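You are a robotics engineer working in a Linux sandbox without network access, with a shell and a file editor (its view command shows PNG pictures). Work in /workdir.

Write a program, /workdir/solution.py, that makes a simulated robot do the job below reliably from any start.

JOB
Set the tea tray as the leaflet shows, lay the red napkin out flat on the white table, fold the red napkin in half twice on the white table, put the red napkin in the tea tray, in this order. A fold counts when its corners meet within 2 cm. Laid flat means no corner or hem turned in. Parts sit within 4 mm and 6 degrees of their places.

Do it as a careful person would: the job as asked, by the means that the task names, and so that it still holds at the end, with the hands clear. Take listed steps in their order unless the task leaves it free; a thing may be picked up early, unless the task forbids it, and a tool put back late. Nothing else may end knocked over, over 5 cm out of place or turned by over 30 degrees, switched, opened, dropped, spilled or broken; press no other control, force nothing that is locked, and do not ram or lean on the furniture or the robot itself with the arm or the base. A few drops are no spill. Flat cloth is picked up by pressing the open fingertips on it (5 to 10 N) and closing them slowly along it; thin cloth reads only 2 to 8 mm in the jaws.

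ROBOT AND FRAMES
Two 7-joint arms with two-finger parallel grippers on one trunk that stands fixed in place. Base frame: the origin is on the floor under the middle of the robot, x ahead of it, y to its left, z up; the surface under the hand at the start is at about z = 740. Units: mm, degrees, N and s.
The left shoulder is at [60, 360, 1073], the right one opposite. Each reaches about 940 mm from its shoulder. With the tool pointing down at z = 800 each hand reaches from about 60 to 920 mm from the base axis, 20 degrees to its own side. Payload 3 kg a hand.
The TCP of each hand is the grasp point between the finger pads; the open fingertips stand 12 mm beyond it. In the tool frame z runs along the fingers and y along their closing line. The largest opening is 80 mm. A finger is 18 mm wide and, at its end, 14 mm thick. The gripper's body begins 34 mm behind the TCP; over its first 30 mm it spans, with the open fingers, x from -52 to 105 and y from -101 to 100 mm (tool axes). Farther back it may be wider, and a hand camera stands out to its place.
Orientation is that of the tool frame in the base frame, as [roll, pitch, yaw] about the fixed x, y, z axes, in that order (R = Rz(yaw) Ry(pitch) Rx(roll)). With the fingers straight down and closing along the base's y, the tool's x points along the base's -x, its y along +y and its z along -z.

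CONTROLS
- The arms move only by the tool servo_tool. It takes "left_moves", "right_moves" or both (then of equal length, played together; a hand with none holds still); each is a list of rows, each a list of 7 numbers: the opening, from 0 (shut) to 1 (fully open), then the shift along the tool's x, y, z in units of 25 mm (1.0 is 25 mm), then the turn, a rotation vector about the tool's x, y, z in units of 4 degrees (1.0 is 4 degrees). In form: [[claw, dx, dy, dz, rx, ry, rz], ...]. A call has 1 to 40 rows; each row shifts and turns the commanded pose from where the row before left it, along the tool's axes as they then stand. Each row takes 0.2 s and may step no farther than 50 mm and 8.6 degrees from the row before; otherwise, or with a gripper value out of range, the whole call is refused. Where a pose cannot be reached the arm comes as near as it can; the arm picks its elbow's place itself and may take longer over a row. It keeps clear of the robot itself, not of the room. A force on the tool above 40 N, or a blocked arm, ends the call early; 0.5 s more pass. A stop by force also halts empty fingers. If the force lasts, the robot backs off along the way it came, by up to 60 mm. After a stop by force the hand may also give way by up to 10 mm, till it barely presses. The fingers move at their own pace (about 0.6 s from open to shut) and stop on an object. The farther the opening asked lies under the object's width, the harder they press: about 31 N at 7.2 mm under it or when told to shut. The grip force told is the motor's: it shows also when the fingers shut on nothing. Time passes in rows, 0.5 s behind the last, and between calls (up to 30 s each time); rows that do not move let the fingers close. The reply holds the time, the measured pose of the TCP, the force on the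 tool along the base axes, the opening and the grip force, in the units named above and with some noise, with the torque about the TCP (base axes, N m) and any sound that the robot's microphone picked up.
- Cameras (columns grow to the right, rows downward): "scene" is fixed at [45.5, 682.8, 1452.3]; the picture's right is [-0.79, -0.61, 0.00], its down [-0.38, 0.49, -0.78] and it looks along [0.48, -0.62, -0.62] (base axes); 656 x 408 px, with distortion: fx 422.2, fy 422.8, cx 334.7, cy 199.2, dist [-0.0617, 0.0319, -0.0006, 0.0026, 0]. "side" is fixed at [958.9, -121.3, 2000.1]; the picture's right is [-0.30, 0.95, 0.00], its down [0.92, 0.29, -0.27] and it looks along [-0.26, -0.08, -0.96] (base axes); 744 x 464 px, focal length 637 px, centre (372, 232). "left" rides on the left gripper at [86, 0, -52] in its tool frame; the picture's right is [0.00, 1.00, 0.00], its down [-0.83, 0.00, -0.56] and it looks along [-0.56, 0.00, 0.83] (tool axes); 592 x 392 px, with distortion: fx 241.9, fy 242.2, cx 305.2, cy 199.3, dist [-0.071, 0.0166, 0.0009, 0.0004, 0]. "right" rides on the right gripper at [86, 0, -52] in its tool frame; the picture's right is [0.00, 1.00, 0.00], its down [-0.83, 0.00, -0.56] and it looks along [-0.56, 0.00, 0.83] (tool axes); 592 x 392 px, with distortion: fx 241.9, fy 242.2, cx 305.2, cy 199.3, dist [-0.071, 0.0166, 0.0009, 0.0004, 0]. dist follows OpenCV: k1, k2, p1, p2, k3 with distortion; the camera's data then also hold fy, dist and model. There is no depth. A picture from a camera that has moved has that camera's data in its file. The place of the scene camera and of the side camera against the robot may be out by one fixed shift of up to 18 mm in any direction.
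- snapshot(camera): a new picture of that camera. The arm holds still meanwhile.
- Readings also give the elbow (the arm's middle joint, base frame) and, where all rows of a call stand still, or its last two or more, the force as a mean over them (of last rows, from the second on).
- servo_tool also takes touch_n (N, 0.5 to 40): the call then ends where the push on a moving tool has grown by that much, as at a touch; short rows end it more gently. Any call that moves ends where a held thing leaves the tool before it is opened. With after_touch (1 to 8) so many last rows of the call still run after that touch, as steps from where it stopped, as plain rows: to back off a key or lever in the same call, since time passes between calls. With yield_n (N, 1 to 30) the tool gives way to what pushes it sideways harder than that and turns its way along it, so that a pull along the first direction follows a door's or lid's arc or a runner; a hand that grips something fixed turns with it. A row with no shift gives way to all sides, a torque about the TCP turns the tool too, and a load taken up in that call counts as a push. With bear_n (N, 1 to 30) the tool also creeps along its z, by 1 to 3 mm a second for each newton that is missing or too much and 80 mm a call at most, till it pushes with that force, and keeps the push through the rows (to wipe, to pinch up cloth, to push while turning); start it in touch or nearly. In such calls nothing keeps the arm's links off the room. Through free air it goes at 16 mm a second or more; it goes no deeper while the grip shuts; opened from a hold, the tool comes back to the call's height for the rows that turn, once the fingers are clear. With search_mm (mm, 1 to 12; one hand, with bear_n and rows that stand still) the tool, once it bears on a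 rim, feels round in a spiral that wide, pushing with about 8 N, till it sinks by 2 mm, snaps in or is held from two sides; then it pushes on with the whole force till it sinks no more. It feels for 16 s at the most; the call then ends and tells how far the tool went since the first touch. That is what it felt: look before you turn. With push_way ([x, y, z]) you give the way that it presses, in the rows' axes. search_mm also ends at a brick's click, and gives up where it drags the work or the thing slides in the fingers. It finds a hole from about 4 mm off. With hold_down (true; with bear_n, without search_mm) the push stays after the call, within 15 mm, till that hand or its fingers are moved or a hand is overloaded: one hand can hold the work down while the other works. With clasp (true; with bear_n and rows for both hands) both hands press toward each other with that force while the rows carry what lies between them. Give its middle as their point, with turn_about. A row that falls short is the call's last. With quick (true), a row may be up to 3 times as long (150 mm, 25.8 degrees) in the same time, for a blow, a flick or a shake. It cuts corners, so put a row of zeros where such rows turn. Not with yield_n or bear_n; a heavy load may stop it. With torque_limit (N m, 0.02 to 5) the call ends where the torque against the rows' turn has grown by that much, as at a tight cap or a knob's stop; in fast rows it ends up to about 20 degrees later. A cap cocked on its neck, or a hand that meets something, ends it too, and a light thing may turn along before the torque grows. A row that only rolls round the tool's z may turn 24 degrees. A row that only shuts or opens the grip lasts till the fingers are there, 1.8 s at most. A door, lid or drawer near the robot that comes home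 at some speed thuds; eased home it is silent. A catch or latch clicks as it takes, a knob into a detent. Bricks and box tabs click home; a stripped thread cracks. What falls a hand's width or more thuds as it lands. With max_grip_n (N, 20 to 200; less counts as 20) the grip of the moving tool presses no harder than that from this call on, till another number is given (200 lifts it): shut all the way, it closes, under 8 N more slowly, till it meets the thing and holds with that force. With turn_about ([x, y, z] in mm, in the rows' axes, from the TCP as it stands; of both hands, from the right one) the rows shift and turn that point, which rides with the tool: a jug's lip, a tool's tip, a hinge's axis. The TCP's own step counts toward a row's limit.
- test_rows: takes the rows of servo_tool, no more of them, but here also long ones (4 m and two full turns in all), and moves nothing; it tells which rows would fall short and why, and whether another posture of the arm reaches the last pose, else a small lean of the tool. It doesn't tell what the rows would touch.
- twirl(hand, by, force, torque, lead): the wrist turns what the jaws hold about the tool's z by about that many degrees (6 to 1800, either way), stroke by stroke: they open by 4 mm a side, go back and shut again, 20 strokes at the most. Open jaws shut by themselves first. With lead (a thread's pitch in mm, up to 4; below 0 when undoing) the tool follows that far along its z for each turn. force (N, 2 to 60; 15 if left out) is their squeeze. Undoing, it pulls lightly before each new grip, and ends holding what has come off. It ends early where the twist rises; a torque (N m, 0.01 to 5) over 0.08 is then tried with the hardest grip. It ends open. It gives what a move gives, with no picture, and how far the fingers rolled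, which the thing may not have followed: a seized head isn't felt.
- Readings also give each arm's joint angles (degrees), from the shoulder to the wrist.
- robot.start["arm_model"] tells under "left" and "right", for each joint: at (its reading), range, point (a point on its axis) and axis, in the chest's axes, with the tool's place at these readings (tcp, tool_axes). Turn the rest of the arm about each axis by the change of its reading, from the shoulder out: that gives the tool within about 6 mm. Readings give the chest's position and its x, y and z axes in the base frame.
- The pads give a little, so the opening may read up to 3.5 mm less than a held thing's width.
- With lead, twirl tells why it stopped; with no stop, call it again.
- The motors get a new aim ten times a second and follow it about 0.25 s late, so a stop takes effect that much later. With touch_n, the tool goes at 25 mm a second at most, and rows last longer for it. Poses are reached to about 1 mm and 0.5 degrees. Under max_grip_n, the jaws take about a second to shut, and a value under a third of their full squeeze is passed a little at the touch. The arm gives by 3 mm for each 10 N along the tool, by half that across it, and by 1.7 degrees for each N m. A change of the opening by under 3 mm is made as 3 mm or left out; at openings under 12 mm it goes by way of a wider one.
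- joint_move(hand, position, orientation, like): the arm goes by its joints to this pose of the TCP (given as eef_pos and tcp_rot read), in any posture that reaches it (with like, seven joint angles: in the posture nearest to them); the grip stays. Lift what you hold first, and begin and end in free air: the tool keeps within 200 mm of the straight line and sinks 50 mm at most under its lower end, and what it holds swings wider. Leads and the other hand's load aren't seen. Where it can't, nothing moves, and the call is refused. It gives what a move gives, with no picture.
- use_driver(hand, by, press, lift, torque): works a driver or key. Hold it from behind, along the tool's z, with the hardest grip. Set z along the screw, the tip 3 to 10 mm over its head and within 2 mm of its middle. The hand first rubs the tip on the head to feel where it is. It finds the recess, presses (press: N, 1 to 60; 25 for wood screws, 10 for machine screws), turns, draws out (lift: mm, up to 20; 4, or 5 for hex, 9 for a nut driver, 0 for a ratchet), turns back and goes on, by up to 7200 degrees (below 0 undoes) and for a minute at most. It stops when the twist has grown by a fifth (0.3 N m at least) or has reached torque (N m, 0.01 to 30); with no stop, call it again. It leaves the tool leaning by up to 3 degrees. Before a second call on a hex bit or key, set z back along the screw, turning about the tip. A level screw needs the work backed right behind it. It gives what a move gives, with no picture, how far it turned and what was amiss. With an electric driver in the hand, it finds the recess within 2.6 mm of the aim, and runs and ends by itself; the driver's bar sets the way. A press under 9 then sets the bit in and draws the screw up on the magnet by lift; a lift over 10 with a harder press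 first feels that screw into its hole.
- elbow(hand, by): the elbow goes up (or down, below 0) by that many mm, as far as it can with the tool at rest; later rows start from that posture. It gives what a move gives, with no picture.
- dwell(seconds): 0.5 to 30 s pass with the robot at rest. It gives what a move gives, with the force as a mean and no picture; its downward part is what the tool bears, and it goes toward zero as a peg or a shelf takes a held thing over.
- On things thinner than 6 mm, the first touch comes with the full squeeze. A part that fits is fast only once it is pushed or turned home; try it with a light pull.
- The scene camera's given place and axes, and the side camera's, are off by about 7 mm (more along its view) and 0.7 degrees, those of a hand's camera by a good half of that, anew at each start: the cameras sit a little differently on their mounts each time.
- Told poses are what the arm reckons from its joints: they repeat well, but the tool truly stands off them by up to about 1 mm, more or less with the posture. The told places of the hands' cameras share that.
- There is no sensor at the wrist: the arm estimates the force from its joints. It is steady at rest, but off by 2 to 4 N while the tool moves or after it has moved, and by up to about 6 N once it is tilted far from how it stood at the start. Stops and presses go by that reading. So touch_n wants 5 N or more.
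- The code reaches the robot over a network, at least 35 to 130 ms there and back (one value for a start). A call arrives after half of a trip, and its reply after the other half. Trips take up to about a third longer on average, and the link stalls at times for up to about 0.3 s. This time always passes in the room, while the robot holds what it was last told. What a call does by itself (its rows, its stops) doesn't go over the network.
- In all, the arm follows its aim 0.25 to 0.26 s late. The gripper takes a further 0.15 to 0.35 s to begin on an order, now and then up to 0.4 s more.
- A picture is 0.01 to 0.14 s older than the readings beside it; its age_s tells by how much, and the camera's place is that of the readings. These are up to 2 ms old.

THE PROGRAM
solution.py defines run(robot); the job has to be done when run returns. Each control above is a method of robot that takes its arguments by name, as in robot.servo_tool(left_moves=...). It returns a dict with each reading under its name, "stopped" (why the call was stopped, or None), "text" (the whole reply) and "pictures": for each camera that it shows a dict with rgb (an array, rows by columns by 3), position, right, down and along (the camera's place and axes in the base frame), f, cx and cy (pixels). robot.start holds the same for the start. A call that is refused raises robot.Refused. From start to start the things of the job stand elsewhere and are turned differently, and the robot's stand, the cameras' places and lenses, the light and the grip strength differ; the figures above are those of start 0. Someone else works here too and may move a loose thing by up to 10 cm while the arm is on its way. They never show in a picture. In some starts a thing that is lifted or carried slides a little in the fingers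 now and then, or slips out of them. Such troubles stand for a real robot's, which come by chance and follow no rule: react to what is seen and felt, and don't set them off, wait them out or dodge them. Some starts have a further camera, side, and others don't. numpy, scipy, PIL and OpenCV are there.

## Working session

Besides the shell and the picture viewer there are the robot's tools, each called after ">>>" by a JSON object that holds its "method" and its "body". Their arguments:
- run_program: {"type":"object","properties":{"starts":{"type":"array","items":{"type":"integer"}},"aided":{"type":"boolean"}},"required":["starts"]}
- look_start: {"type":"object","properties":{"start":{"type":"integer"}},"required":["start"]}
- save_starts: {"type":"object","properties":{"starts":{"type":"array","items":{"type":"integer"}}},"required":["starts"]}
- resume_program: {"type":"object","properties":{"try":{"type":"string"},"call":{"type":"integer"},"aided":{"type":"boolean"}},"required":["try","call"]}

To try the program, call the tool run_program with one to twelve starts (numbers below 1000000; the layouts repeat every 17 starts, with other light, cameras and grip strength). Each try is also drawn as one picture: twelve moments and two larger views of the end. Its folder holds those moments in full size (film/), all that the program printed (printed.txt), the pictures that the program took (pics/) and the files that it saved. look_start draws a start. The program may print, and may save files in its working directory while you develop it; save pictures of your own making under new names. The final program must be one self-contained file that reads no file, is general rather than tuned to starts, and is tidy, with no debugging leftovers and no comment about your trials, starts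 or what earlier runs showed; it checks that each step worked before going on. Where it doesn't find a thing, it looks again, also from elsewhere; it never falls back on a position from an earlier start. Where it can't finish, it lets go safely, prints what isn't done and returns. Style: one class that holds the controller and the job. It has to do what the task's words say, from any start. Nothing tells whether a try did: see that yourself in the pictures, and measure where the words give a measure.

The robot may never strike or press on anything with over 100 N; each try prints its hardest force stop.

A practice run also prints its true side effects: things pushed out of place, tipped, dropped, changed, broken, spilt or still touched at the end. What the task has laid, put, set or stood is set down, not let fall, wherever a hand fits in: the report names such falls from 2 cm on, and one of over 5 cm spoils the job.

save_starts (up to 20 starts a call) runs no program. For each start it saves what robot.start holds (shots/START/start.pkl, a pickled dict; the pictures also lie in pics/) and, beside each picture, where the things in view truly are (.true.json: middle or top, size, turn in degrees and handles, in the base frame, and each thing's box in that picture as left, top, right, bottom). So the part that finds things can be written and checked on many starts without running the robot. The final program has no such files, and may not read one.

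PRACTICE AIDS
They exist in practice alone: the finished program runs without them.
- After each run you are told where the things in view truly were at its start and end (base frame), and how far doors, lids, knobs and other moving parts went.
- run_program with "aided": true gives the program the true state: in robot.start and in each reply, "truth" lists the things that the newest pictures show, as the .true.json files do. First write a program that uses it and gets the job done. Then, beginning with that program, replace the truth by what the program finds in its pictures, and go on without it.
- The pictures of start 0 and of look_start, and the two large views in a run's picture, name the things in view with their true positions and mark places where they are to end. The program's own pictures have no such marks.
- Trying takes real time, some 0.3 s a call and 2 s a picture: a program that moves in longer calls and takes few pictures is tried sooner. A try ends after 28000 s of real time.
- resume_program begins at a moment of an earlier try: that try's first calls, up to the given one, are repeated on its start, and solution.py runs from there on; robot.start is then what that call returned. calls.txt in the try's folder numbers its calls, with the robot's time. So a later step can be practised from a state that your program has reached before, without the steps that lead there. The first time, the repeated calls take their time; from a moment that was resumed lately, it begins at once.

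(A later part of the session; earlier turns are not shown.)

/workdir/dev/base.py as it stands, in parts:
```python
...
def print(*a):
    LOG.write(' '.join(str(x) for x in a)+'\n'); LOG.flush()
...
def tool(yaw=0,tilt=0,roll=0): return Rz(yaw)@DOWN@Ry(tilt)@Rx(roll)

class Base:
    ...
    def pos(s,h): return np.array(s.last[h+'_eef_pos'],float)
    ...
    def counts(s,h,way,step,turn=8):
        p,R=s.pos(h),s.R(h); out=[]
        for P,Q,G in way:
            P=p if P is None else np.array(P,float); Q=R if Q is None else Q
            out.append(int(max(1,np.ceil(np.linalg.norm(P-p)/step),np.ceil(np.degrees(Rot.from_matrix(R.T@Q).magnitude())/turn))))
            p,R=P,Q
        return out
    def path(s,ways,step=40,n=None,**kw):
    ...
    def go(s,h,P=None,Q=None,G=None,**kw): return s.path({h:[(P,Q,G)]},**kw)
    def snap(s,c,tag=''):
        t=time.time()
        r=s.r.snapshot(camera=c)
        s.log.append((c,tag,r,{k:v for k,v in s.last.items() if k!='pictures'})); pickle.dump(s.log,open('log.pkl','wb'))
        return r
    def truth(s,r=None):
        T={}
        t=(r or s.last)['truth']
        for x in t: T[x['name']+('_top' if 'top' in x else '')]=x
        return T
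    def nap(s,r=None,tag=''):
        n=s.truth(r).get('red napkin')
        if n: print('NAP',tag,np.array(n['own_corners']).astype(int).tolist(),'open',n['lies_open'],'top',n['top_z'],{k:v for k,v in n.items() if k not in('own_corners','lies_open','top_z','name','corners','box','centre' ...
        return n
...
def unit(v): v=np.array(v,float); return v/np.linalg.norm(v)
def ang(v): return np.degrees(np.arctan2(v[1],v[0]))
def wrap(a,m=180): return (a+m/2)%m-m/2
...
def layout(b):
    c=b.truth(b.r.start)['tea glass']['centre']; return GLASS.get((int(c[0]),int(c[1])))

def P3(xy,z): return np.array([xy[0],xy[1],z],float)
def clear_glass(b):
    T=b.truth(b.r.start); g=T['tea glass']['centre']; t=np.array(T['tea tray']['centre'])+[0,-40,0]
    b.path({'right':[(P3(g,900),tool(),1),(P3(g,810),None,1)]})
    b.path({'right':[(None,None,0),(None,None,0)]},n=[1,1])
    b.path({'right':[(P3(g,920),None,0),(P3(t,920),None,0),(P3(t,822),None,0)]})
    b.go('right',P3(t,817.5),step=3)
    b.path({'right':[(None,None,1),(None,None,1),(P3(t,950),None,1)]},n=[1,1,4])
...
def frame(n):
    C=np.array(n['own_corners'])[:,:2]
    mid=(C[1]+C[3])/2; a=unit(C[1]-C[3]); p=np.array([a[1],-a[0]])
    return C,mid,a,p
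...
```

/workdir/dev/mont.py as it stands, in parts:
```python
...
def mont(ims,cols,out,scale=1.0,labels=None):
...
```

```bash
cd /workdir; cat dev/cam.py dev/calib.py; cat dev/all.py dev/mont.py
```

```text
import numpy as np, cv2, json
class Cam:
    def __init__(s,p):
        if isinstance(p,str):
            d=json.load(open(p[:-4]+'.json')); d['rgb']=cv2.imread(p)[:,:,::-1].copy(); p=d
        s.rgb=p['rgb']; s.C=np.array(p['position'],float); s.R=np.array([p['right'],p['down'],p['along']],float)
        u,_,vt=np.linalg.svd(s.R); s.R=u@vt
        s.K=np.array([[p['f'],0,p['cx']],[0,p.get('fy',p['f']),p['cy']],[0,0,1.]]); s.d=np.array(p.get('dist',[0]*5),float)
    def proj(s,P):
        P=np.asarray(P,float); q=(P-s.C)@s.R.T; z=np.maximum(q[...,2],1e-3); x=q[...,0]/z; y=q[...,1]/z
        r2=np.minimum(x*x+y*y,4); k1,k2,p1,p2,k3=s.d; g=1+k1*r2+k2*r2*r2
        return np.stack([s.K[0,0]*(x*g+2*p1*x*y+p2*(r2+2*x*x))+s.K[0,2],s.K[1,1]*(y*g+p1*(r2+2*y*y)+2*p2*x*y)+s.K[1,2]],-1)
    def ray(s,uv):
        n=cv2.undistortPointsIter(np.asarray(uv,float).reshape(-1,1,2),s.K,s.d,None,None,(3,30,1e-6)).reshape(-1,2)
        return np.c_[n,np.ones(len(n))]@s.R
    def hit(s,uv,z):
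        r=s.ray(uv); return s.C+r*((z-s.C[2])/r[:,2])[:,None]
    def top(s,x0,x1,y0,y1,z,res=1.0):
        X,Y=np.meshgrid(np.arange(x1,x0,-res),np.arange(y1,y0,-res),indexing='ij')
        uv=s.proj(np.stack([X,Y,np.full_like(X,z)],-1)).astype(np.float32)
        return cv2.remap(s.rgb,uv[...,0],uv[...,1],cv2.INTER_CUBIC)
import sys,pickle; sys.path.insert(0,'/workdir/dev')
from cam import *; from mont import mont
from scipy.optimize import least_squares
from scipy.spatial.transform import Rotation as Rot
from scipy.ndimage import map_coordinates, gaussian_filter1d
import copy
def fixed(c,m):
    d=copy.copy(c); d.C=c.C+m[:3]@c.R; d.R=Rot.from_rotvec(np.radians(m[3:6])).as_matrix()@c.R; return d
def outline(p,hx=135,hy=185,z=759):
    P=[];N=[]
    for s in(-1,1):
        for t in np.arange(-165,166,8.): P.append([s*hx,t]);N.append([s,0])
        for t in np.arange(-116,117,8.): P.append([t,s*hy]);N.append([0,s])
    a=np.radians(p[2]);R=np.array([[np.cos(a),-np.sin(a)],[np.sin(a),np.cos(a)]])
    P=np.array(P)@R.T+p[:2];N=np.array(N)@R.T
    return np.c_[P,np.full(len(P),z)],np.c_[N,np.zeros(len(P))]
def edges(c,P,N,rng):
    uv=c.proj(P); T=np.c_[-N[:,1],N[:,0],N[:,2]]; t=c.proj(P+T)-uv; t/=np.linalg.norm(t,axis=1)[:,None]+1e-9
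    n=np.c_[t[:,1],-t[:,0]]; n*=np.sign(((c.proj(P+N)-uv)*n).sum(1))[:,None]
    s=np.arange(-rng-4,rng+4.01,.25)
    q=uv[:,None,None]+s[None,:,None,None]*n[:,None,None]+np.arange(-2,3)[None,None,:,None]*t[:,None,None]
    im=c.rgb.astype(np.float32)
    pr=np.stack([map_coordinates(im[...,k],[q[...,1],q[...,0]],order=1).mean(2) for k in range(3)],-1)
    g=gaussian_filter1d(pr[...,2]+pr[...,1],3,axis=1,order=1)
    wood=(pr[...,0]-pr[...,2])/(pr.sum(-1)+10)
    dw=np.roll(wood,14,1)-np.roll(wood,-14,1)
    sc=g*(dw>0.1); sc[:,:16]=0; sc[:,-16:]=0
    i=sc.argmax(1); k=np.arange(len(i)); i=np.clip(i,1,len(s)-2)
    a,b,d=g[k,i-1],g[k,i],g[k,i+1]; off=np.clip(.5*(a-d)/(a-2*b+d-1e-9),-1,1)
    e=uv+(s[i]+off*.25)[:,None]*n
    ok=(sc[k,i]>2)&(uv[:,0]>10)&(uv[:,0]<582)&(uv[:,1]>10)&(uv[:,1]<380)&~((uv[:,1]>255)&(abs(abs(uv[:,0]-305)-115-np.maximum(uv[:,1]-290,0)*1.0)<55))
    return e,n,ok
def fit(cams,p0,free=False,verbose=False):
    x=np.r_[p0,np.zeros(6),135,185,759.]
    sig=np.r_[1e3,1e3,1e3,3,3,3,.4,.4,.4,*((5,5,5) if free else (1e-3,1e-3,1e-3))]; x0=x.copy()
    for rng in(14,6,3,3):
        P,N=outline(x[:3],*x[9:]); E=[edges(fixed(c,x[3:9]),P,N,rng) for c in cams]
        def res(x):
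            P,N=outline(x[:3],*x[9:])
            return np.concatenate([((fixed(c,x[3:9]).proj(P)-e)*n).sum(1)[ok] for c,(e,n,ok) in zip(cams,E)]+[(x-x0)/sig*.3])
        r=least_squares(res,x,loss='soft_l1',f_scale=.5); x=r.x
    if verbose:
        P,N=outline(x[:3],*x[9:])
        print('  per view',[(int(ok.sum()),round(float(np.median(abs(((fixed(c,x[3:9]).proj(P)-e)*n).sum(1)[ok]))),2)) for c,(e,n,ok) in zip(cams,E)])
    return x
if __name__=='__main__':
  np.set_printoptions(precision=2,suppress=True,linewidth=200)
  for s,p0 in((6,[625,-210,0]),(10,[675,-210,0])):
    L=pickle.load(open(f'runs/005_start{s}/log.pkl','rb')); cams=[Cam(r['pictures']['right']) for c,t,r,l in L]
    print('age',[r['pictures']['right']['age_s'] for c,t,r,l in L[:6]], [np.round(np.linalg.norm(Cam(r['pictures']['right']).C-l['right_eef_pos']-Rot.from_euler('xyz',l['right_tcp_rot'],degrees=True).apply([86,0,-52])),1).item() for c,t,r,l in L[:9]])
    for ids,free in(([0,1,2,3,4,5,6,7,8],1),([0,1,2,3,5,6,7],1),([0,1,2,3,5,6,7],0),([0,1,2],0),([0,1,3],0),([1,2,3],0),([0,7,3],0),([3,5,6,2],0)):
        print(ids,fit([cams[i] for i in ids],np.array(p0,float),free,len(ids)>8))
import sys,cv2,glob,os
sys.path.insert(0,'/workdir/dev')
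from mont import mont
# all.py run_start[,run_start] cols scale [lo hi cam]
cols=int(sys.argv[2]); sc=float(sys.argv[3]); lo=int(sys.argv[4]) if len(sys.argv)>4 else 1; hi=int(sys.argv[5]) if len(sys.argv)>5 else 9999
cam=sys.argv[6] if len(sys.argv)>6 else ''
F=[];L=[]
for a in sys.argv[1].split(','):
    r,s=a.split('_')
    run=glob.glob(f'/workdir/runs/{int(r):03d}_*start{s}')[0]
    fs=[f for f in sorted(glob.glob(run+f'/pics/*{cam}.png'),key=lambda f:int(os.path.basename(f).split('_')[0])) if lo<=int(os.path.basename(f).split('_')[0])<=hi]
    F+=fs; L+=[s+':'+os.path.basename(f)[:-4] for f in fs]
mont([cv2.resize(cv2.imread(f),(592,392)) for f in F],cols,'/workdir/v/a.png',sc,L)
print(len(F))
import sys,cv2,numpy as np
def mont(ims,cols,out,scale=1.0,labels=None):
    ims=[cv2.imread(i) if isinstance(i,str) else i for i in ims]
    ims=[cv2.resize(i,None,fx=scale,fy=scale,interpolation=cv2.INTER_AREA if scale<1 else cv2.INTER_CUBIC) if scale!=1 else i.copy() for i in ims]
    h=max(i.shape[0] for i in ims);w=max(i.shape[1] for i in ims)
    rows=(len(ims)+cols-1)//cols
    M=np.zeros((rows*h,cols*w,3),np.uint8)
    for k,i in enumerate(ims):
        if i.ndim==2: i=cv2.cvtColor(i,cv2.COLOR_GRAY2BGR)
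        if labels: cv2.putText(i,str(labels[k]),(4,16),0,0.5,(0,255,255),1)
        M[k//cols*h:k//cols*h+i.shape[0],k%cols*w:k%cols*w+i.shape[1]]=i
    cv2.imwrite(out,M)
if __name__=='__main__':
    mont(sys.argv[4:],int(sys.argv[2]),sys.argv[1],float(sys.argv[3]),labels=[a.replace('pics/','')[-28:] for a in sys.argv[4:]])
```

```bash
cd /workdir; cat dev/e4.py; grep -h -E "HELD|SEAT|DONE|MOVED" runs/006_start17/log.txt runs/006_start24/log.txt | cut -c1-130; python3 dev/all.py 6_18 4 0.66 1 16
```

```text
def geometry(b,full):
    T=b.truth(b.r.start); tray=np.array(T['tea tray']['centre'])
    for (dx,dy,z,yaw,tilt) in [(-20,-60,960,0,20),(0,-60,940,90,20),(-20,-100,900,-70,15),(-20,-130,860,0,20),(-85,-130,840,0,0),(20,-130,840,0,0),(-30,-110,850,90,10),(-30,0,960,150,10),(-130,-60,980,0,20)]:
        b.go('right',tray+[dx,dy,z-750],tool(yaw,tilt)); b.snap('right','tray')
    for k in ['tea infuser','sugar pot','milk jug','sugar pot lid','tea glass']:
        c=np.array(T[k]['centre'])
        b.go('right',[c[0],c[1],890],tool(0,0)); b.snap('right',k)
        b.go('right',[c[0]+20,c[1],890],tool(0,25)); b.snap('right',k)
        b.go('right',[c[0]-60,c[1],860],tool(0,0))
        b.go('right',[c[0]-55,c[1],785],tool(0,-20)); b.snap('right',k)
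        b.go('right',[c[0]-60,c[1],890],tool(0,0))
def strokes(b,h,w,length):
    n=b.nap(b.r.start); C,mid,a,p=frame(n)
    for ci,goal in((2,mid-p*212),(0,mid+p*212)):
        for k in range(5):
            C,mid,a,p=frame(n); goal=mid+(p if ci==0 else -p)*212
            d=goal-C[ci]; L=np.linalg.norm(d)
            if L<45: break
            out=d/L; f=(goal+C[ci])/2; Q=tool(wrap(ang(out))); g=f-out*45; z=752.5+h
            b.path({'left':[(P3(b.pos('left'),max(800,b.pos('left')[2])),None,w),(P3(g,800),Q,None),(P3(g,z+8),Q,None)]})
            b.path({'left':[(P3(g,z),Q,None),(P3(g+out*length,z),Q,None),(P3(g+out*(length+10),800),Q,None)]},step=12)
            n=truthnow(b,f'stroke {ci} {k}') or n
        n=view(b,mid,'flap')
def spread(b):
    n=b.nap(b.r.start)
    for ci in(2,0):
        for k in range(5):
            C,mid,a,p=frame(n); goal=mid+(p if ci==0 else -p)*212
            d=goal-C[ci]; L=np.linalg.norm(d)
            if L<45: break
            out=d/L; Q=tool(wrap(ang(out)+90)); g=C[ci]-out*1
            b.path({'left':[(P3(b.pos('left'),max(800,b.pos('left')[2])),None,.25),(P3(g,800),Q,None),(P3(g,757),Q,None)]})
            b.path({'left':[(None,None,None),(None,None,1),(None,None,1)]},n=[5,3,1],bear_n=5)
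            b.snap('left')
            b.go('left',P3(g,800))
            n=truthnow(b,f'spread {ci} {k}') or n
        n=view(b,mid,'flap')
def hang(b):
    T=b.truth(b.r.start); tray=np.array(T['tea tray']['centre'])
    n=b.nap(b.r.start); C,mid,a,p=frame(n)
    clear_glass(b)
    g=C[1]-a*35
    b.pinch('left',g,wrap(ang(a)))
    y=tray[1]+410
    b.go('left',P3(mid,1200),tool(0),step=30)
    b.go('right',[mid[0],mid[1]-300,960],tool(90,-40)); b.nap(b.snap('right'),'hang'); b.snap('scene')
    b.go('right',[mid[0]-100,mid[1]-450,1000],tool(0))
    b.path({'left':[([tray[0]+190,y,1160],tool(0,-20),None),([tray[0]+170,y,1120],tool(0,-20),None),([tray[0]-150,y,800],tool(0),None),([tray[0]-230,y,765],None,None)]},step=25)
    release(b,['left']); view(b,[tray[0]-30,y],'laid')
def twohand(b):
    T=b.truth(b.r.start); tray=np.array(T['tea tray']['centre'])
    n=b.nap(b.r.start); C,mid,a,p=frame(n)
    clear_glass(b)
    e=unit(a-p); i=unit(a+p)   # along the near edge, inward
    g1=C[3]+e*15+i*28; g2=C[3]+e*160+i*28
    yw=ang(i)
    b.pinch('right',g1,yw+90); b.pinch('left',g2,yw-90,tilt=-10)
    y=tray[1]+270; D=145
    def both(x,z,r=0): return {'right':[x,y,z],'left':[x,y+D,z]}
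    Qs={'right':tool(90),'left':tool(-90,-10)}
    W=[both(mid[0]-30,1090)]
    b.path({h:[(w[h],Qs[h],None) for w in W] for h in Qs},step=25)
    b.nap(b.snap('side'),'hang'); b.snap('scene'); b.snap('left')
    x0=tray[0]-230
    W=[both(x0+300,1060),both(x0+290,1020),both(x0+50,790),both(x0,765)]
    b.path({h:[(w[h],Qs[h],None) for w in W] for h in Qs},step=25)
    release(b,['left','right']); b.go('right',[450,-300,950]); view(b,[x0+150,y+150],'laid')
def diagonal(b):
    T=b.truth(b.r.start); tray=np.array(T['tea tray']['centre'])
    n=b.nap(b.r.start); C,mid,a,p=frame(n)
    clear_glass(b)
    g1=C[3]+a*35; g2=C[1]-a*35
    b.pinch('right',g1,ang(a)); b.pinch('left',g2,ang(a)-180)
    Qs={'right':b.R('right'),'left':b.R('left')}
    def both(d,z): return {'right':P3(g1+p*d,z),'left':P3(g2+p*d,z)}
    for W in ([both(0,880)],[both(0,990)],[both(0,930)],[both(0,850)],[both(0,765)]):
        b.path({h:[(w[h],Qs[h],None) for w in W] for h in Qs},step=25)
        b.nap(b.snap('side'),'hang'); b.snap('right')
    release(b,['left','right']); b.go('right',[450,-300,950]); view(b,mid,'laid')
def run(robot):
    b=Base(robot); L=layout(b)
    {6:lambda:geometry(b,1),10:lambda:geometry(b,1),8:lambda:strokes(b,2.5,.6,65),2:lambda:strokes(b,4,.4,65),16:lambda:strokes(b,2.5,.3,90),12:lambda:spread(b),5:lambda:hang(b),4:lambda:twohand(b),15:lambda:diagonal(b)}[L]()
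HELD grip tea glass [ 0.3 -0.2  0.2] tilt 0 open 56.4
HELD lift tea glass [ 1.3 -0.1  0.4] tilt 1 open 56.4
HELD above tea glass [1.  0.3 0.4] tilt 1 open 56.4
HELD down tea glass [0.7 0.1 0. ] tilt 0 open 56.4
SEAT tea glass 7.0 [813.0, -288.0, 791.0] [ 811.5 -289.   750. ]
DONE tea glass [ 0.5  0.  41. ] 0 [747.0, 835.0]
MOVED tea infuser [ 610. -426.  776.] [520.0, -465.0, 776.0]
HELD grip tea infuser [0.5 0.2 0. ] tilt 0 open 55.8
HELD lift tea infuser [0.  0.6 0. ] tilt 0 open 55.8
HELD above tea infuser [0.6 0.  0.1] tilt 0 open 55.8
HELD down tea infuser [0.3 0.2 0.6] tilt 0 open 55.8
SEAT tea infuser 35.39999999999998 [813.0, -289.0, 812.0] [ 811.5 -289.   750. ]
DONE tea infuser [ 0.5  0.  61. ] 0 [775.0, 847.0]
HELD grip sugar pot [ 0.  -0.2  0.2] tilt 0 open 56.8
HELD lift sugar pot [ 0.4 -0.6 -0.4] tilt 0 open 56.8
HELD above sugar pot [ 0.5 -0.6 -1. ] tilt 1 open 56.8
HELD down sugar pot [0.  0.2 0. ] tilt 0 open 56.8
SEAT sugar pot 7.5 [725.0, -289.0, 775.0] [ 725. -289.  750.]
DONE sugar pot [ 0.  0. 25.] 0 [747.0, 802.0]
HELD grip sugar pot lid [-2.   0.  -5.8] tilt 0 open 16.4
HELD lift sugar pot lid [-1.8  0.7 -6. ] tilt 3 open 16.4
HELD above sugar pot lid [-1.3  0.7 -6.2] tilt 2 open 16.4
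HELD down sugar pot lid [-1.2 -0.2 -5.6] tilt 0 open 16.4
SEAT sugar pot lid 60.60000000000002 [724.0, -289.0, 811.0] [ 725. -289.  750.]
DONE sugar pot lid [-1.  0. 61.] 0 [795.0, 827.0]
HELD grip milk jug [-0.6 -0.2 -0.1] tilt 0 open 46.8
HELD lift milk jug [-0.8 -0.2  0.3] tilt 0 open 46.8
HELD above milk jug [-0.8  0.3 -0.1] tilt 0 open 46.8
HELD down milk jug [-1.1  0.3 -0.3] tilt 0 open 46.8
SEAT milk jug 6.7999999999999545 [638.0, -289.0, 781.0] [ 638.5 -289.   750. ]
DONE milk jug [-0.5  0.  31. ] 0 [747.0, 816.0]
HELD grip tea glass [-0.4  0.7 -0.3] tilt 0 open 56.4
HELD lift tea glass [ 0.1  0.3 -0.3] tilt 0 open 56.4
HELD above tea glass [0.7 1.  0.1] tilt 0 open 56.4
HELD down tea glass [-0.1  0.6 -0.7] tilt 0 open 56.4
SEAT tea glass 7.7000000000000455 [611.0, -239.0, 791.0] [ 611.5 -239.   750. ]
DONE tea glass [-0.5  0.  41. ] 0 [747.0, 835.0]
HELD grip tea infuser [ 0.   0.8 -0.7] tilt 0 open 56.8
HELD lift tea infuser [-0.3  0.7 -0.7] tilt 0 open 56.8
HELD above tea infuser [-0.1  0.7 -0.9] tilt 1 open 56.8
HELD down tea infuser [-0.5  1.  -0.8] tilt 0 open 56.8
SEAT tea infuser 35.799999999999955 [611.0, -239.0, 811.0] [ 611.5 -239.   750. ]
DONE tea infuser [-0.5  0.  61. ] 0 [775.0, 847.0]
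HELD grip sugar pot [-0.5  0.9  0.5] tilt 0 open 57.3
HELD lift sugar pot [-0.5  1.6 -0.1] tilt 1 open 57.3
HELD above sugar pot [-0.1  0.9  0.5] tilt 0 open 57.3
HELD down sugar pot [-0.4  0.9  0.3] tilt 0 open 57.3
SEAT sugar pot 7.2000000000000455 [525.0, -238.0, 775.0] [ 525. -239.  750.]
DONE sugar pot [ 0.  1. 25.] 0 [747.0, 802.0]
HELD grip sugar pot lid [-0.7  0.6 -7.7] tilt 0 open 16.1
HELD lift sugar pot lid [-1.1  0.7 -7.2] tilt 1 open 16.1
HELD above sugar pot lid [-0.3  1.3 -7.3] tilt 0 open 16.1
HELD down sugar pot lid [ 0.1  0.6 -7.8] tilt 0 open 16.1
SEAT sugar pot lid 62.799999999999955 [525.0, -239.0, 811.0] [ 525. -239.  750.]
DONE sugar pot lid [ 0.  1. 61.] 0 [795.0, 827.0]
HELD grip milk jug [-0.5  1.3 -0.2] tilt 0 open 46.5
HELD lift milk jug [-0.2  0.3  0.2] tilt 1 open 46.5
HELD above milk jug [-0.8  1.6  0.9] tilt 0 open 46.5
HELD down milk jug [0.3 1.2 0. ] tilt 0 open 46.5
SEAT milk jug 6.5 [439.0, -238.0, 781.0] [ 438.5 -239.   750. ]
DONE milk jug [-0.5  1.  31. ] 0 [747.0, 816.0]
7
```

View /workdir/v/a.png

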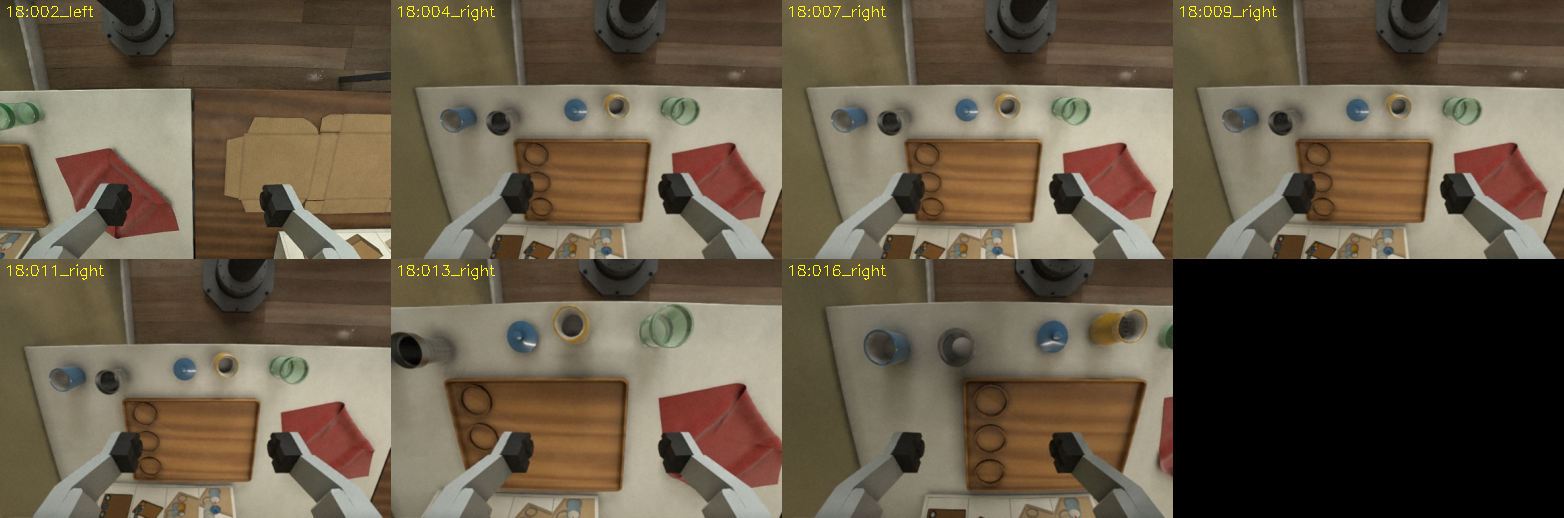

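```bash
cd /workdir; cat > /tmp/a.py <<'E'
import json,glob,numpy as np
for s in range(17):
    T={}
    for f in glob.glob(f'shots/{s}/pics/*.true.json'):
        d=json.load(open(f)); d=d if isinstance(d,list) else d.get('things',d)
        for x in d: T[x['name']+('_top' if 'top' in x else '')]=x
    t=np.array(T['tea tray']['centre'][:2]); C=np.array(T['red napkin']['own_corners'])[:,:2]-t
    mid=(C[1]+C[3])/2; a=C[1]-C[3]
    parts=sorted([(np.array(T[k]['centre'][:2])-t).astype(int).tolist()+[k[-3:]] for k in ['tea glass','tea infuser','sugar pot','sugar pot lid','milk jug']],key=lambda p:-p[1])
    print(s,t,C.astype(int).tolist(),mid,round(np.degrees(np.arctan2(a[1],a[0]))-45),parts[:2], 'side' if glob.glob(f'shots/{s}/pics/*side.png') else '')
print(T['red napkin'])
E
python3 /tmp/a.py; grep NAP runs/005_start2/log.txt | cut -c1-140; grep -n "lid" -A0 runs/006_start24/log.txt | head -3; grep -n -B8 -A3 "HELD grip sugar pot lid" runs/006_start24/log.txt | cut -c1-200
```

```text
0 [ 725. -160.] [[10, 411], [73, 620], [-63, 406], [-142, 265]] [-34.5 442.5] 14 [[-194, 190, 'ass'], [-203, 107, 'lid']] side
1 [ 725. -260.] [[69, 388], [144, 596], [-3, 390], [-91, 253]] [ 26.5 424.5] 11 [[-220, 227, 'ass'], [-226, 83, 'jug']] side
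2 [ 675. -310.] [[37, 400], [168, 578], [-32, 423], [-155, 318]] [  6.5 448. ] -6 [[-216, 201, 'ass'], [-219, 118, 'lid']] side
3 [ 725. -260.] [[-24, 416], [94, 601], [-95, 432], [-211, 319]] [-58.5 460. ] -2 [[-244, 233, 'ass'], [-186, 140, 'lid']] side
4 [ 575. -310.] [[48, 358], [149, 553], [-24, 368], [-128, 245]] [ 10.5 399. ] 3 [[-203, 221, 'ass'], [-187, 110, 'lid']] side
5 [ 675. -260.] [[-12, 422], [58, 630], [-84, 420], [-168, 281]] [-55.  455.5] 12 [[-209, 213, 'ass'], [-223, 106, 'lid']] side
6 [ 625. -210.] [[-41, 390], [46, 591], [-113, 395], [-209, 263]] [-81.5 427. ] 7 [[-209, 220, 'ass'], [-201, 106, 'lid']] side
7 [ 525. -110.] [[-46, 402], [54, 596], [-119, 412], [-224, 288]] [-85. 442.] 3 [[-203, 226, 'ass'], [-235, 129, 'lid']] side
8 [ 625. -210.] [[46, 343], [152, 536], [-25, 356], [-133, 235]] [  9.5 385.5] 2 [[-191, 175, 'ass'], [-224, 87, 'lid']] side
9 [ 725. -310.] [[-20, 426], [55, 632], [-92, 427], [-180, 289]] [-62.5 460.5] 11 [[-214, 196, 'ass'], [-186, 116, 'lid']] side
10 [ 675. -210.] [[-32, 399], [82, 585], [-103, 412], [-215, 295]] [-66.5 440. ] -1 [[-256, 292, 'ass'], [-198, 173, 'lid']] side
11 [ 675. -160.] [[-13, 418], [61, 624], [-86, 417], [-172, 280]] [-55.5 452. ] 11 [[-195, 233, 'ass'], [-192, 138, 'lid']] side
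12 [ 625. -260.] [[53, 375], [191, 545], [-16, 399], [-144, 299]] [ 23.5 422. ] -9 [[-124, 236, 'ass'], [-211, 159, 'lid']] side
13 [ 725. -260.] [[16, 386], [163, 548], [-51, 413], [-184, 319]] [-10.5 433.5] -12 [[-242, 283, 'ass'], [-206, 112, 'lid']] side
14 [ 675. -160.] [[26, 380], [166, 549], [-42, 404], [-171, 306]] [ -2.5 427.5] -9 [[-194, 227, 'ass'], [-210, 121, 'lid']] side
15 [ 625. -210.] [[7, 414], [147, 583], [-62, 439], [-190, 341]] [-21.5 462. ] -9 [[-238, 303, 'ass'], [-210, 144, 'lid']] side
16 [ 625. -210.] [[23, 383], [125, 578], [-48, 394], [-154, 271]] [-14.5 424.5] 3 [[-219, 212, 'ass'], [-218, 116, 'lid']] side
{'name': 'red napkin', 'centre': [613.0, 210.0, 744.0], 'corners': [[467.0, 241.0, 751.0], [471.0, 61.0, 741.0], [744.0, 170.0, 749.0], [750.0, 368.0, 741.0]], 'top_z': 765.0, 'own_corners': [[648.0, 173.0, 741.0], [750.0, 368.0, 741.0], [577.0, 184.0, 741.0], [471.0, 61.0, 741.0]], 'lies_open': 0.71, 'box': [202, 31, 443, 243]}
NAP  [[712, 90, 741], [843, 268, 741], [643, 113, 741], [520, 8, 741]] open 0.71 top 765.0 {}
NAP stroke 2 0 [[695, 111, 741], [844, 279, 741], [603, 162, 741], [498, 30, 741]] open 0.75 top 767.0 {}
NAP stroke 2 1 [[679, 134, 741], [839, 293, 741], [581, 221, 741], [477, 64, 741]] open 0.79 top 771.0 {}
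NAP stroke 2 2 [[667, 152, 741], [835, 306, 741], [568, 276, 741], [463, 90, 741]] open 0.83 top 768.0 {}
NAP stroke 2 3 [[660, 165, 741], [832, 316, 741], [537, 408, 754], [454, 108, 741]] open 0.88 top 764.0 {}
NAP flap [[660, 165, 741], [832, 316, 741], [537, 409, 754], [454, 108, 741]] open 0.88 top 764.0 {}
NAP stroke 0 0 [[693, 112, 741], [854, 278, 741], [559, 366, 753], [475, 69, 741]] open 0.9 top 765.0 {}
NAP stroke 0 1 [[730, 56, 741], [874, 246, 741], [579, 332, 754], [496, 35, 741]] open 0.92 top 763.0 {}
NAP stroke 0 2 [[793, -63, 741], [881, 234, 741], [587, 326, 753], [497, 33, 741]] open 0.97 top 753.0 {}
NAP flap [[793, -63, 741], [881, 234, 741], [587, 326, 753], [497, 33, 741]] open 0.97 top 753.0 {}
63:HELD grip sugar pot lid [-0.7  0.6 -7.7] tilt 0 open 16.1
--
66:HELD lift sugar pot lid [-1.1  0.7 -7.2] tilt 1 open 16.1
55-[78.0] right n=3 pos [525.4, -238.9, 791.2] rot [-179.9, 8.2, 179.7] F [-0.3, 0.7, 0.0] open 80.0 gf 0.0 stop None real 2.5
56-[79.8] right n=6 pos [525.1, -239.5, 899.5] rot [179.9, 7.8, -179.9] F [0.6, 0.7, -0.4] open 80.0 gf 0.1 stop None real 1.7
57-DONE sugar pot [ 0.  1. 25.] 0 [747.0, 802.0]
58-[83.2] right n=13 pos [289.2, 19.1, 818.7] rot [179.9, 0.0, -179.7] F [-0.2, 0.3, -0.1] open 43.9 gf 0.0 stop None real 3.0
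59-[84.9] right n=6 pos [290.6, 18.5, 773.7] rot [-179.7, 0.1, 179.8] F [-0.6, -0.1, 3.1] open 43.9 gf 0.0 stop stopped in row 5 (right hand): the force on the tool passed its limit  real 1.7
60-   TEXT ['stops so far: 1, the hardest at 40 N', 'stopped in row 5 (right hand): the force on the tool passed its limit at 40 N (the readings are from after the stop); the commanded pose is now the
61-[86.5] right n=2 pos [290.7, 18.4, 773.7] rot [-179.6, 0.1, 179.7] F [-0.4, 1.0, 0.6] open 16.1 gf 35.1 stop None real 1.9
62-   TEXT ['stops so far: 1, the hardest at 40 N']
63:HELD grip sugar pot lid [-0.7  0.6 -7.7] tilt 0 open 16.1
64-[88.0] right n=4 pos [290.1, 19.3, 790.2] rot [179.8, 0.1, -179.7] F [-0.4, -0.1, -0.5] open 16.1 gf 36.2 stop None real 2.0
65-   TEXT ['stops so far: 1, the hardest at 40 N']
66-HELD lift sugar pot lid [-1.1  0.7 -7.2] tilt 1 open 16.1
```

```bash
cd /workdir; for s in 17 18 19 20 24 26 28 31; do grep -B5 "HELD grip sugar pot lid" runs/006_start$s/log.txt | grep -E "n=6|n=5|n=7" | cut -c1-150; done; grep -m1 "TEXT.*stopped in row" runs/006_start24/log.txt; python3 - <<'E'
import pickle,cv2,sys
sys.path.insert(0,'dev')
from mont import mont
L=pickle.load(open('runs/006_start24/log.pkl','rb'))
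ims=[r['pictures']['right']['rgb'][:,:,::-1].copy() for c,t,r,l in L if 'lid' in t]
print([t for c,t,r,l in L if 'lid' in t])
mont([i[130:392,155:455] for i in ims],4,'v/a.png',1.3)
print([x for c,t,r,l in L if t=='hover sugar pot lid' for x in r['truth'] if 'lid' in x['name']])
E
```

```text
[89.1] right n=6 pos [725.2, -289.5, 900.3] rot [180.0, 8.1, 179.9] F [0.3, -2.1, 0.7] open 79.8 gf 0.1 stop None real 2.3
[94.4] right n=6 pos [523.3, -52.6, 771.8] rot [-178.3, -0.2, -179.7] F [-0.8, -1.6, 13.3] open 43.8 gf 0.1 stop None real 1.8
[80.1] right n=6 pos [725.7, -388.6, 899.7] rot [-179.8, 8.1, -179.7] F [-1.8, 0.5, -0.2] open 79.9 gf 0.1 stop None real 1.6
[85.0] right n=6 pos [514.6, -274.4, 771.9] rot [178.3, 0.2, -179.9] F [-1.5, -0.7, 13.0] open 43.9 gf 0.0 stop None real 2.2
[84.8] right n=6 pos [456.1, -191.0, 765.8] rot [180.0, 0.1, -179.8] F [-1.5, -0.1, 0.2] open 44.6 gf 0.1 stop None real 1.6
[80.0] right n=6 pos [724.8, -388.8, 900.2] rot [180.0, 8.0, 179.9] F [1.2, 0.5, -0.2] open 80.1 gf 0.1 stop None real 1.7
[85.4] right n=6 pos [538.8, -119.5, 765.1] rot [180.0, 0.1, 179.9] F [1.0, 1.6, 3.0] open 44.1 gf 0.0 stop None real 1.6
[84.9] right n=6 pos [290.6, 18.5, 773.7] rot [-179.7, 0.1, 179.8] F [-0.6, -0.1, 3.1] open 43.9 gf 0.0 stop stopped in row 5 (right hand): the force 
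[74.2] right n=6 pos [725.1, -438.4, 900.0] rot [-179.6, 7.9, -180.0] F [0.4, 0.4, -1.1] open 79.9 gf 0.0 stop None real 1.7
[79.1] right n=6 pos [540.5, -193.5, 771.6] rot [-178.3, 0.7, 179.5] F [-0.9, 1.3, 14.0] open 44.2 gf 0.0 stop None real 2.6
[85.4] right n=6 pos [485.2, 47.1, 766.5] rot [179.9, 0.3, -179.9] F [0.4, -0.6, -1.2] open 43.9 gf 0.0 stop None real 1.9
[78.0] right n=6 pos [674.3, -289.4, 899.8] rot [-179.9, 8.1, -180.0] F [-0.4, -1.0, -0.5] open 79.7 gf 0.0 stop None real 1.7
[83.1] right n=6 pos [465.5, -39.5, 765.4] rot [-179.9, 0.1, 179.9] F [-0.5, -0.6, -0.6] open 43.7 gf 0.0 stop None real 2.5
   TEXT ["stopped in row 8 (right hand): the force on the tool changed by as much as was asked; the commanded pose now lies on the row's line, as far along as the tool got"]
['hover sugar pot lid', 'at sugar pot lid', 'grip sugar pot lid', 'lift sugar pot lid', 'above sugar pot lid', 'down sugar pot lid', 'done sugar pot lid']
[{'name': 'sugar pot lid', 'centre': [290.0, 19.0, 756.0], 'size': [58.0, 58.0, 32.0], 'yaw': -133.0, 'tilt': 0, 'foot_top_z': [740.0, 771.0]}, {'name': 'pizza box lid flap', 'centre': [458.0, 640.0, 741.0], 'handles': [[458.0, 626.0, 741.0]], 'moves': 'turns', 'axis': [-1.0, 0.0, 0.0], 'pivot': [458.0, 661.0, 741.0], 'now': 0.0, 'shut_open': [90.0, 0.0]}]
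```

View /workdir/v/a.png

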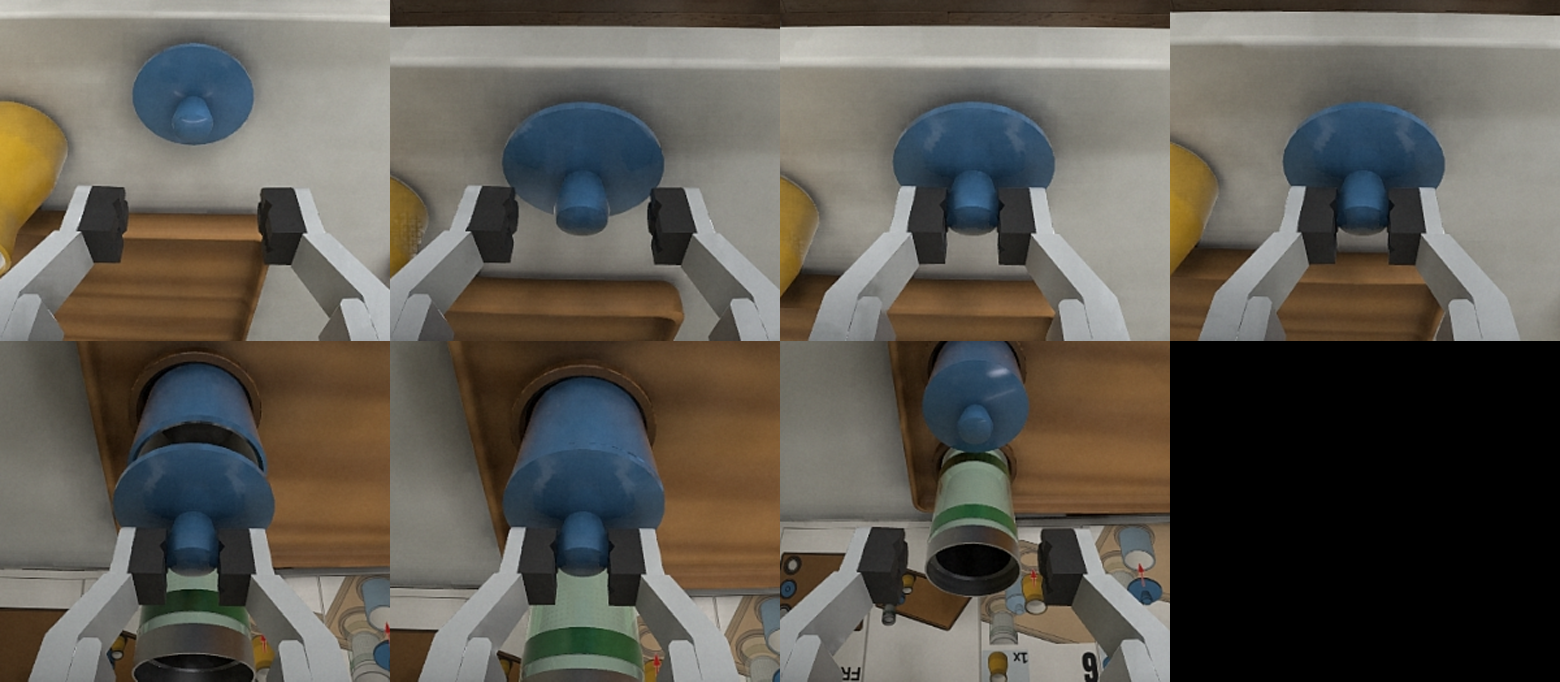

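```bash
cd /workdir; cat > dev/e6.py <<'E'
def goto(b,h,pts,step=45,**kw):
    way=pts+[(None,None,None)]
    n=b.counts(h,way,step); n[-1]=2
    b.path({h:way},n=n,**kw)
class X:
    def __init__(s,robot):
        s.b=b=Base(robot); T=b.truth(robot.start); s.tray=np.array(T['tea tray']['centre'][:2]); s.n=b.nap(robot.start); s.h='left'
    def C(s): return np.array(s.n['own_corners'])[:,:2]
    def look(s,tag,c=None):
        b=s.b; c=s.C().mean(0) if c is None else c; h=s.h
        goto(b,h,[(P3(b.pos(h),max(800,b.pos(h)[2])),None,None),(P3(c+[40,0],990),tool(0,20),1)])
        n=b.truth(b.snap(h,tag)).get('red napkin')
        if n: s.n=n
        C=np.array(s.n['own_corners']); print('NAP',tag,(C-[*s.tray,740]).astype(int).tolist(),'open',s.n['lies_open'],'top',s.n['top_z'],{k:v for k,v in s.n.items() if k not in('own_corners','lies_open','top_z','name','corners','box','centre')})
    def slide(s,c,goal,dyaw,N=5,w=1):
        b=s.b; h=s.h
        b.path({h:[(P3(c,800),tool(0),w),(P3(c,772),None,w),(P3(c,757),None,w)]})
        n=int(max(3,np.linalg.norm(goal-c)/12,abs(dyaw)/4))
        b.path({h:[(None,None,None),(P3(goal,b.pos(h)[2]),tool(dyaw),None),(None,None,None)]},n=[5,n,1],bear_n=N)
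        b.go(h,P3(goal,800))
    def flatten(s):
        b=s.b; h=s.h; goal=s.tray+[-75,400]
        C,mid,a,p=frame(s.n); s.slide(mid,goal,45-ang(a)); s.look('slid',goal)
        for k in range(12):
            C,mid,a,p=frame(s.n); opts=[]
            for ci,sg in((2,-1),(0,1)):
                g=mid+sg*p*215; d=g-C[ci]; L=np.linalg.norm(d)
                if L>45: opts.append(((goal-mid)@d/L+(15 if ci==2 else 0),ci,g,d/L))
            if not opts: break
            _,ci,g,out=max(opts,key=lambda o:o[0])
            f=(g+C[ci])/2; tl=-12 if ci==0 else 0; Q=tool(wrap(ang(out)),tl); g=f-out*45; z=756.5+(1.5 if tl else 0)
            b.path({h:[(P3(g,820),Q,.4),(P3(g,z+10),Q,None)]})
            b.path({h:[(P3(g,z),Q,None),(P3(g+out*65,z),Q,None),(P3(g+out*75,800),Q,None)]},step=12)
            s.look(f'stroke {ci}',goal)
        s.square(s.tray+[-90,400])
    def square(s,goal):
        C=s.C(); a=(C[0]-C[3])+(C[1]-C[2]); 
        s.slide(C.mean(0),goal,-ang(a)); s.look('square',goal)
    def watch(s,tag):
        s.b.snap('right',tag)
    def fold(s,A,B,mode,inset,H,end,zend,tilt=0,w=32,tag='f'):
        b=s.b; h=s.h; L=np.linalg.norm(B-A); u=(B-A)/L; g=A+u*inset
        if mode=='perp': yaw=wrap(ang(u)+90); 
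        else: yaw=wrap(ang(u))
        if abs(yaw)>80: yaw=-abs(yaw) if yaw<0 else yaw-180
        Q=tool(yaw)
        b.path({h:[(P3(g,820),Q,w/80),(P3(g,772),Q,None),(P3(g,757),Q,None)]})
        b.path({h:[(None,None,None),(None,None,0),(None,None,0)]},n=[5,4,1],bear_n=7)
        print('PINCH',b.last[h+'_opening'],b.pos(h)[2])
        ax=np.array([-u[1],u[0],0]); T=lambda t:Rot.from_rotvec(ax*np.radians(t)).as_matrix()@Q
        e=B-u*end; D=(e-g)@u
        way=[]
        for t in np.linspace(0,1,13)[1:]:
            way.append((P3(g+u*D*(1-np.cos(np.pi*t))/2,753+H*np.sin(np.pi*t)+zend*t),T(tilt*t),0))
        b.path({h:way[:4]},step=20); s.watch(tag); b.path({h:way[4:8]},step=20); s.watch(tag)
        goto(b,h,way[8:],step=20); s.watch(tag); b.snap(h,tag)
        print('HOLD',b.last[h+'_opening'])
        b.path({h:[(None,None,.3),(None,None,.3),(P3(e+u*20,830),None,None)]},n=[1,2,4]); s.watch(tag)
def run(robot):
    x=X(robot); b=x.b; L=layout(b)
    clear_glass(b); goto(b,'right',[(P3(x.tray+[-120,0],900),tool(90,-35),1)])
    x.flatten()
    V={6:('perp',20,110,20,12,0,1),10:('perp',20,70,20,12,0,1),8:('par',12,110,12,12,0,1),2:('par',12,70,12,15,35,1),16:('perp',20,110,15,20,20,1),12:('par',12,110,12,15,35,1),5:('perp',20,110,20,12,0,0),4:('par',12,110,12,15,35,0),15:('perp',35,110,35,12,0,1)}[L]
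    print('VARIANT',V)
    C=x.C(); A,B=(C[0]+C[1])/2,(C[2]+C[3])/2
    if not V[6]: A,B=B,A
    x.fold(A,B,*V[:6]); x.look('fold1'); C=x.C(); print('ERR1',C[0]-C[3],C[1]-C[2])
    u=unit(B-A); A,B=(C[1]+C[2])/2-u*72,(C[0]+C[3])/2-u*72
    x.fold(A,B,V[0],V[1],*V[2:6],tag='g'); x.look('fold2'); C=x.C(); print('ERR2',(C-C.mean(0)).round().tolist(),max(np.linalg.norm(C[:,None]-C,axis=2).ravel()))
E
cat dev/base.py dev/e6.py > solution.py
```

```text
(no output)
```

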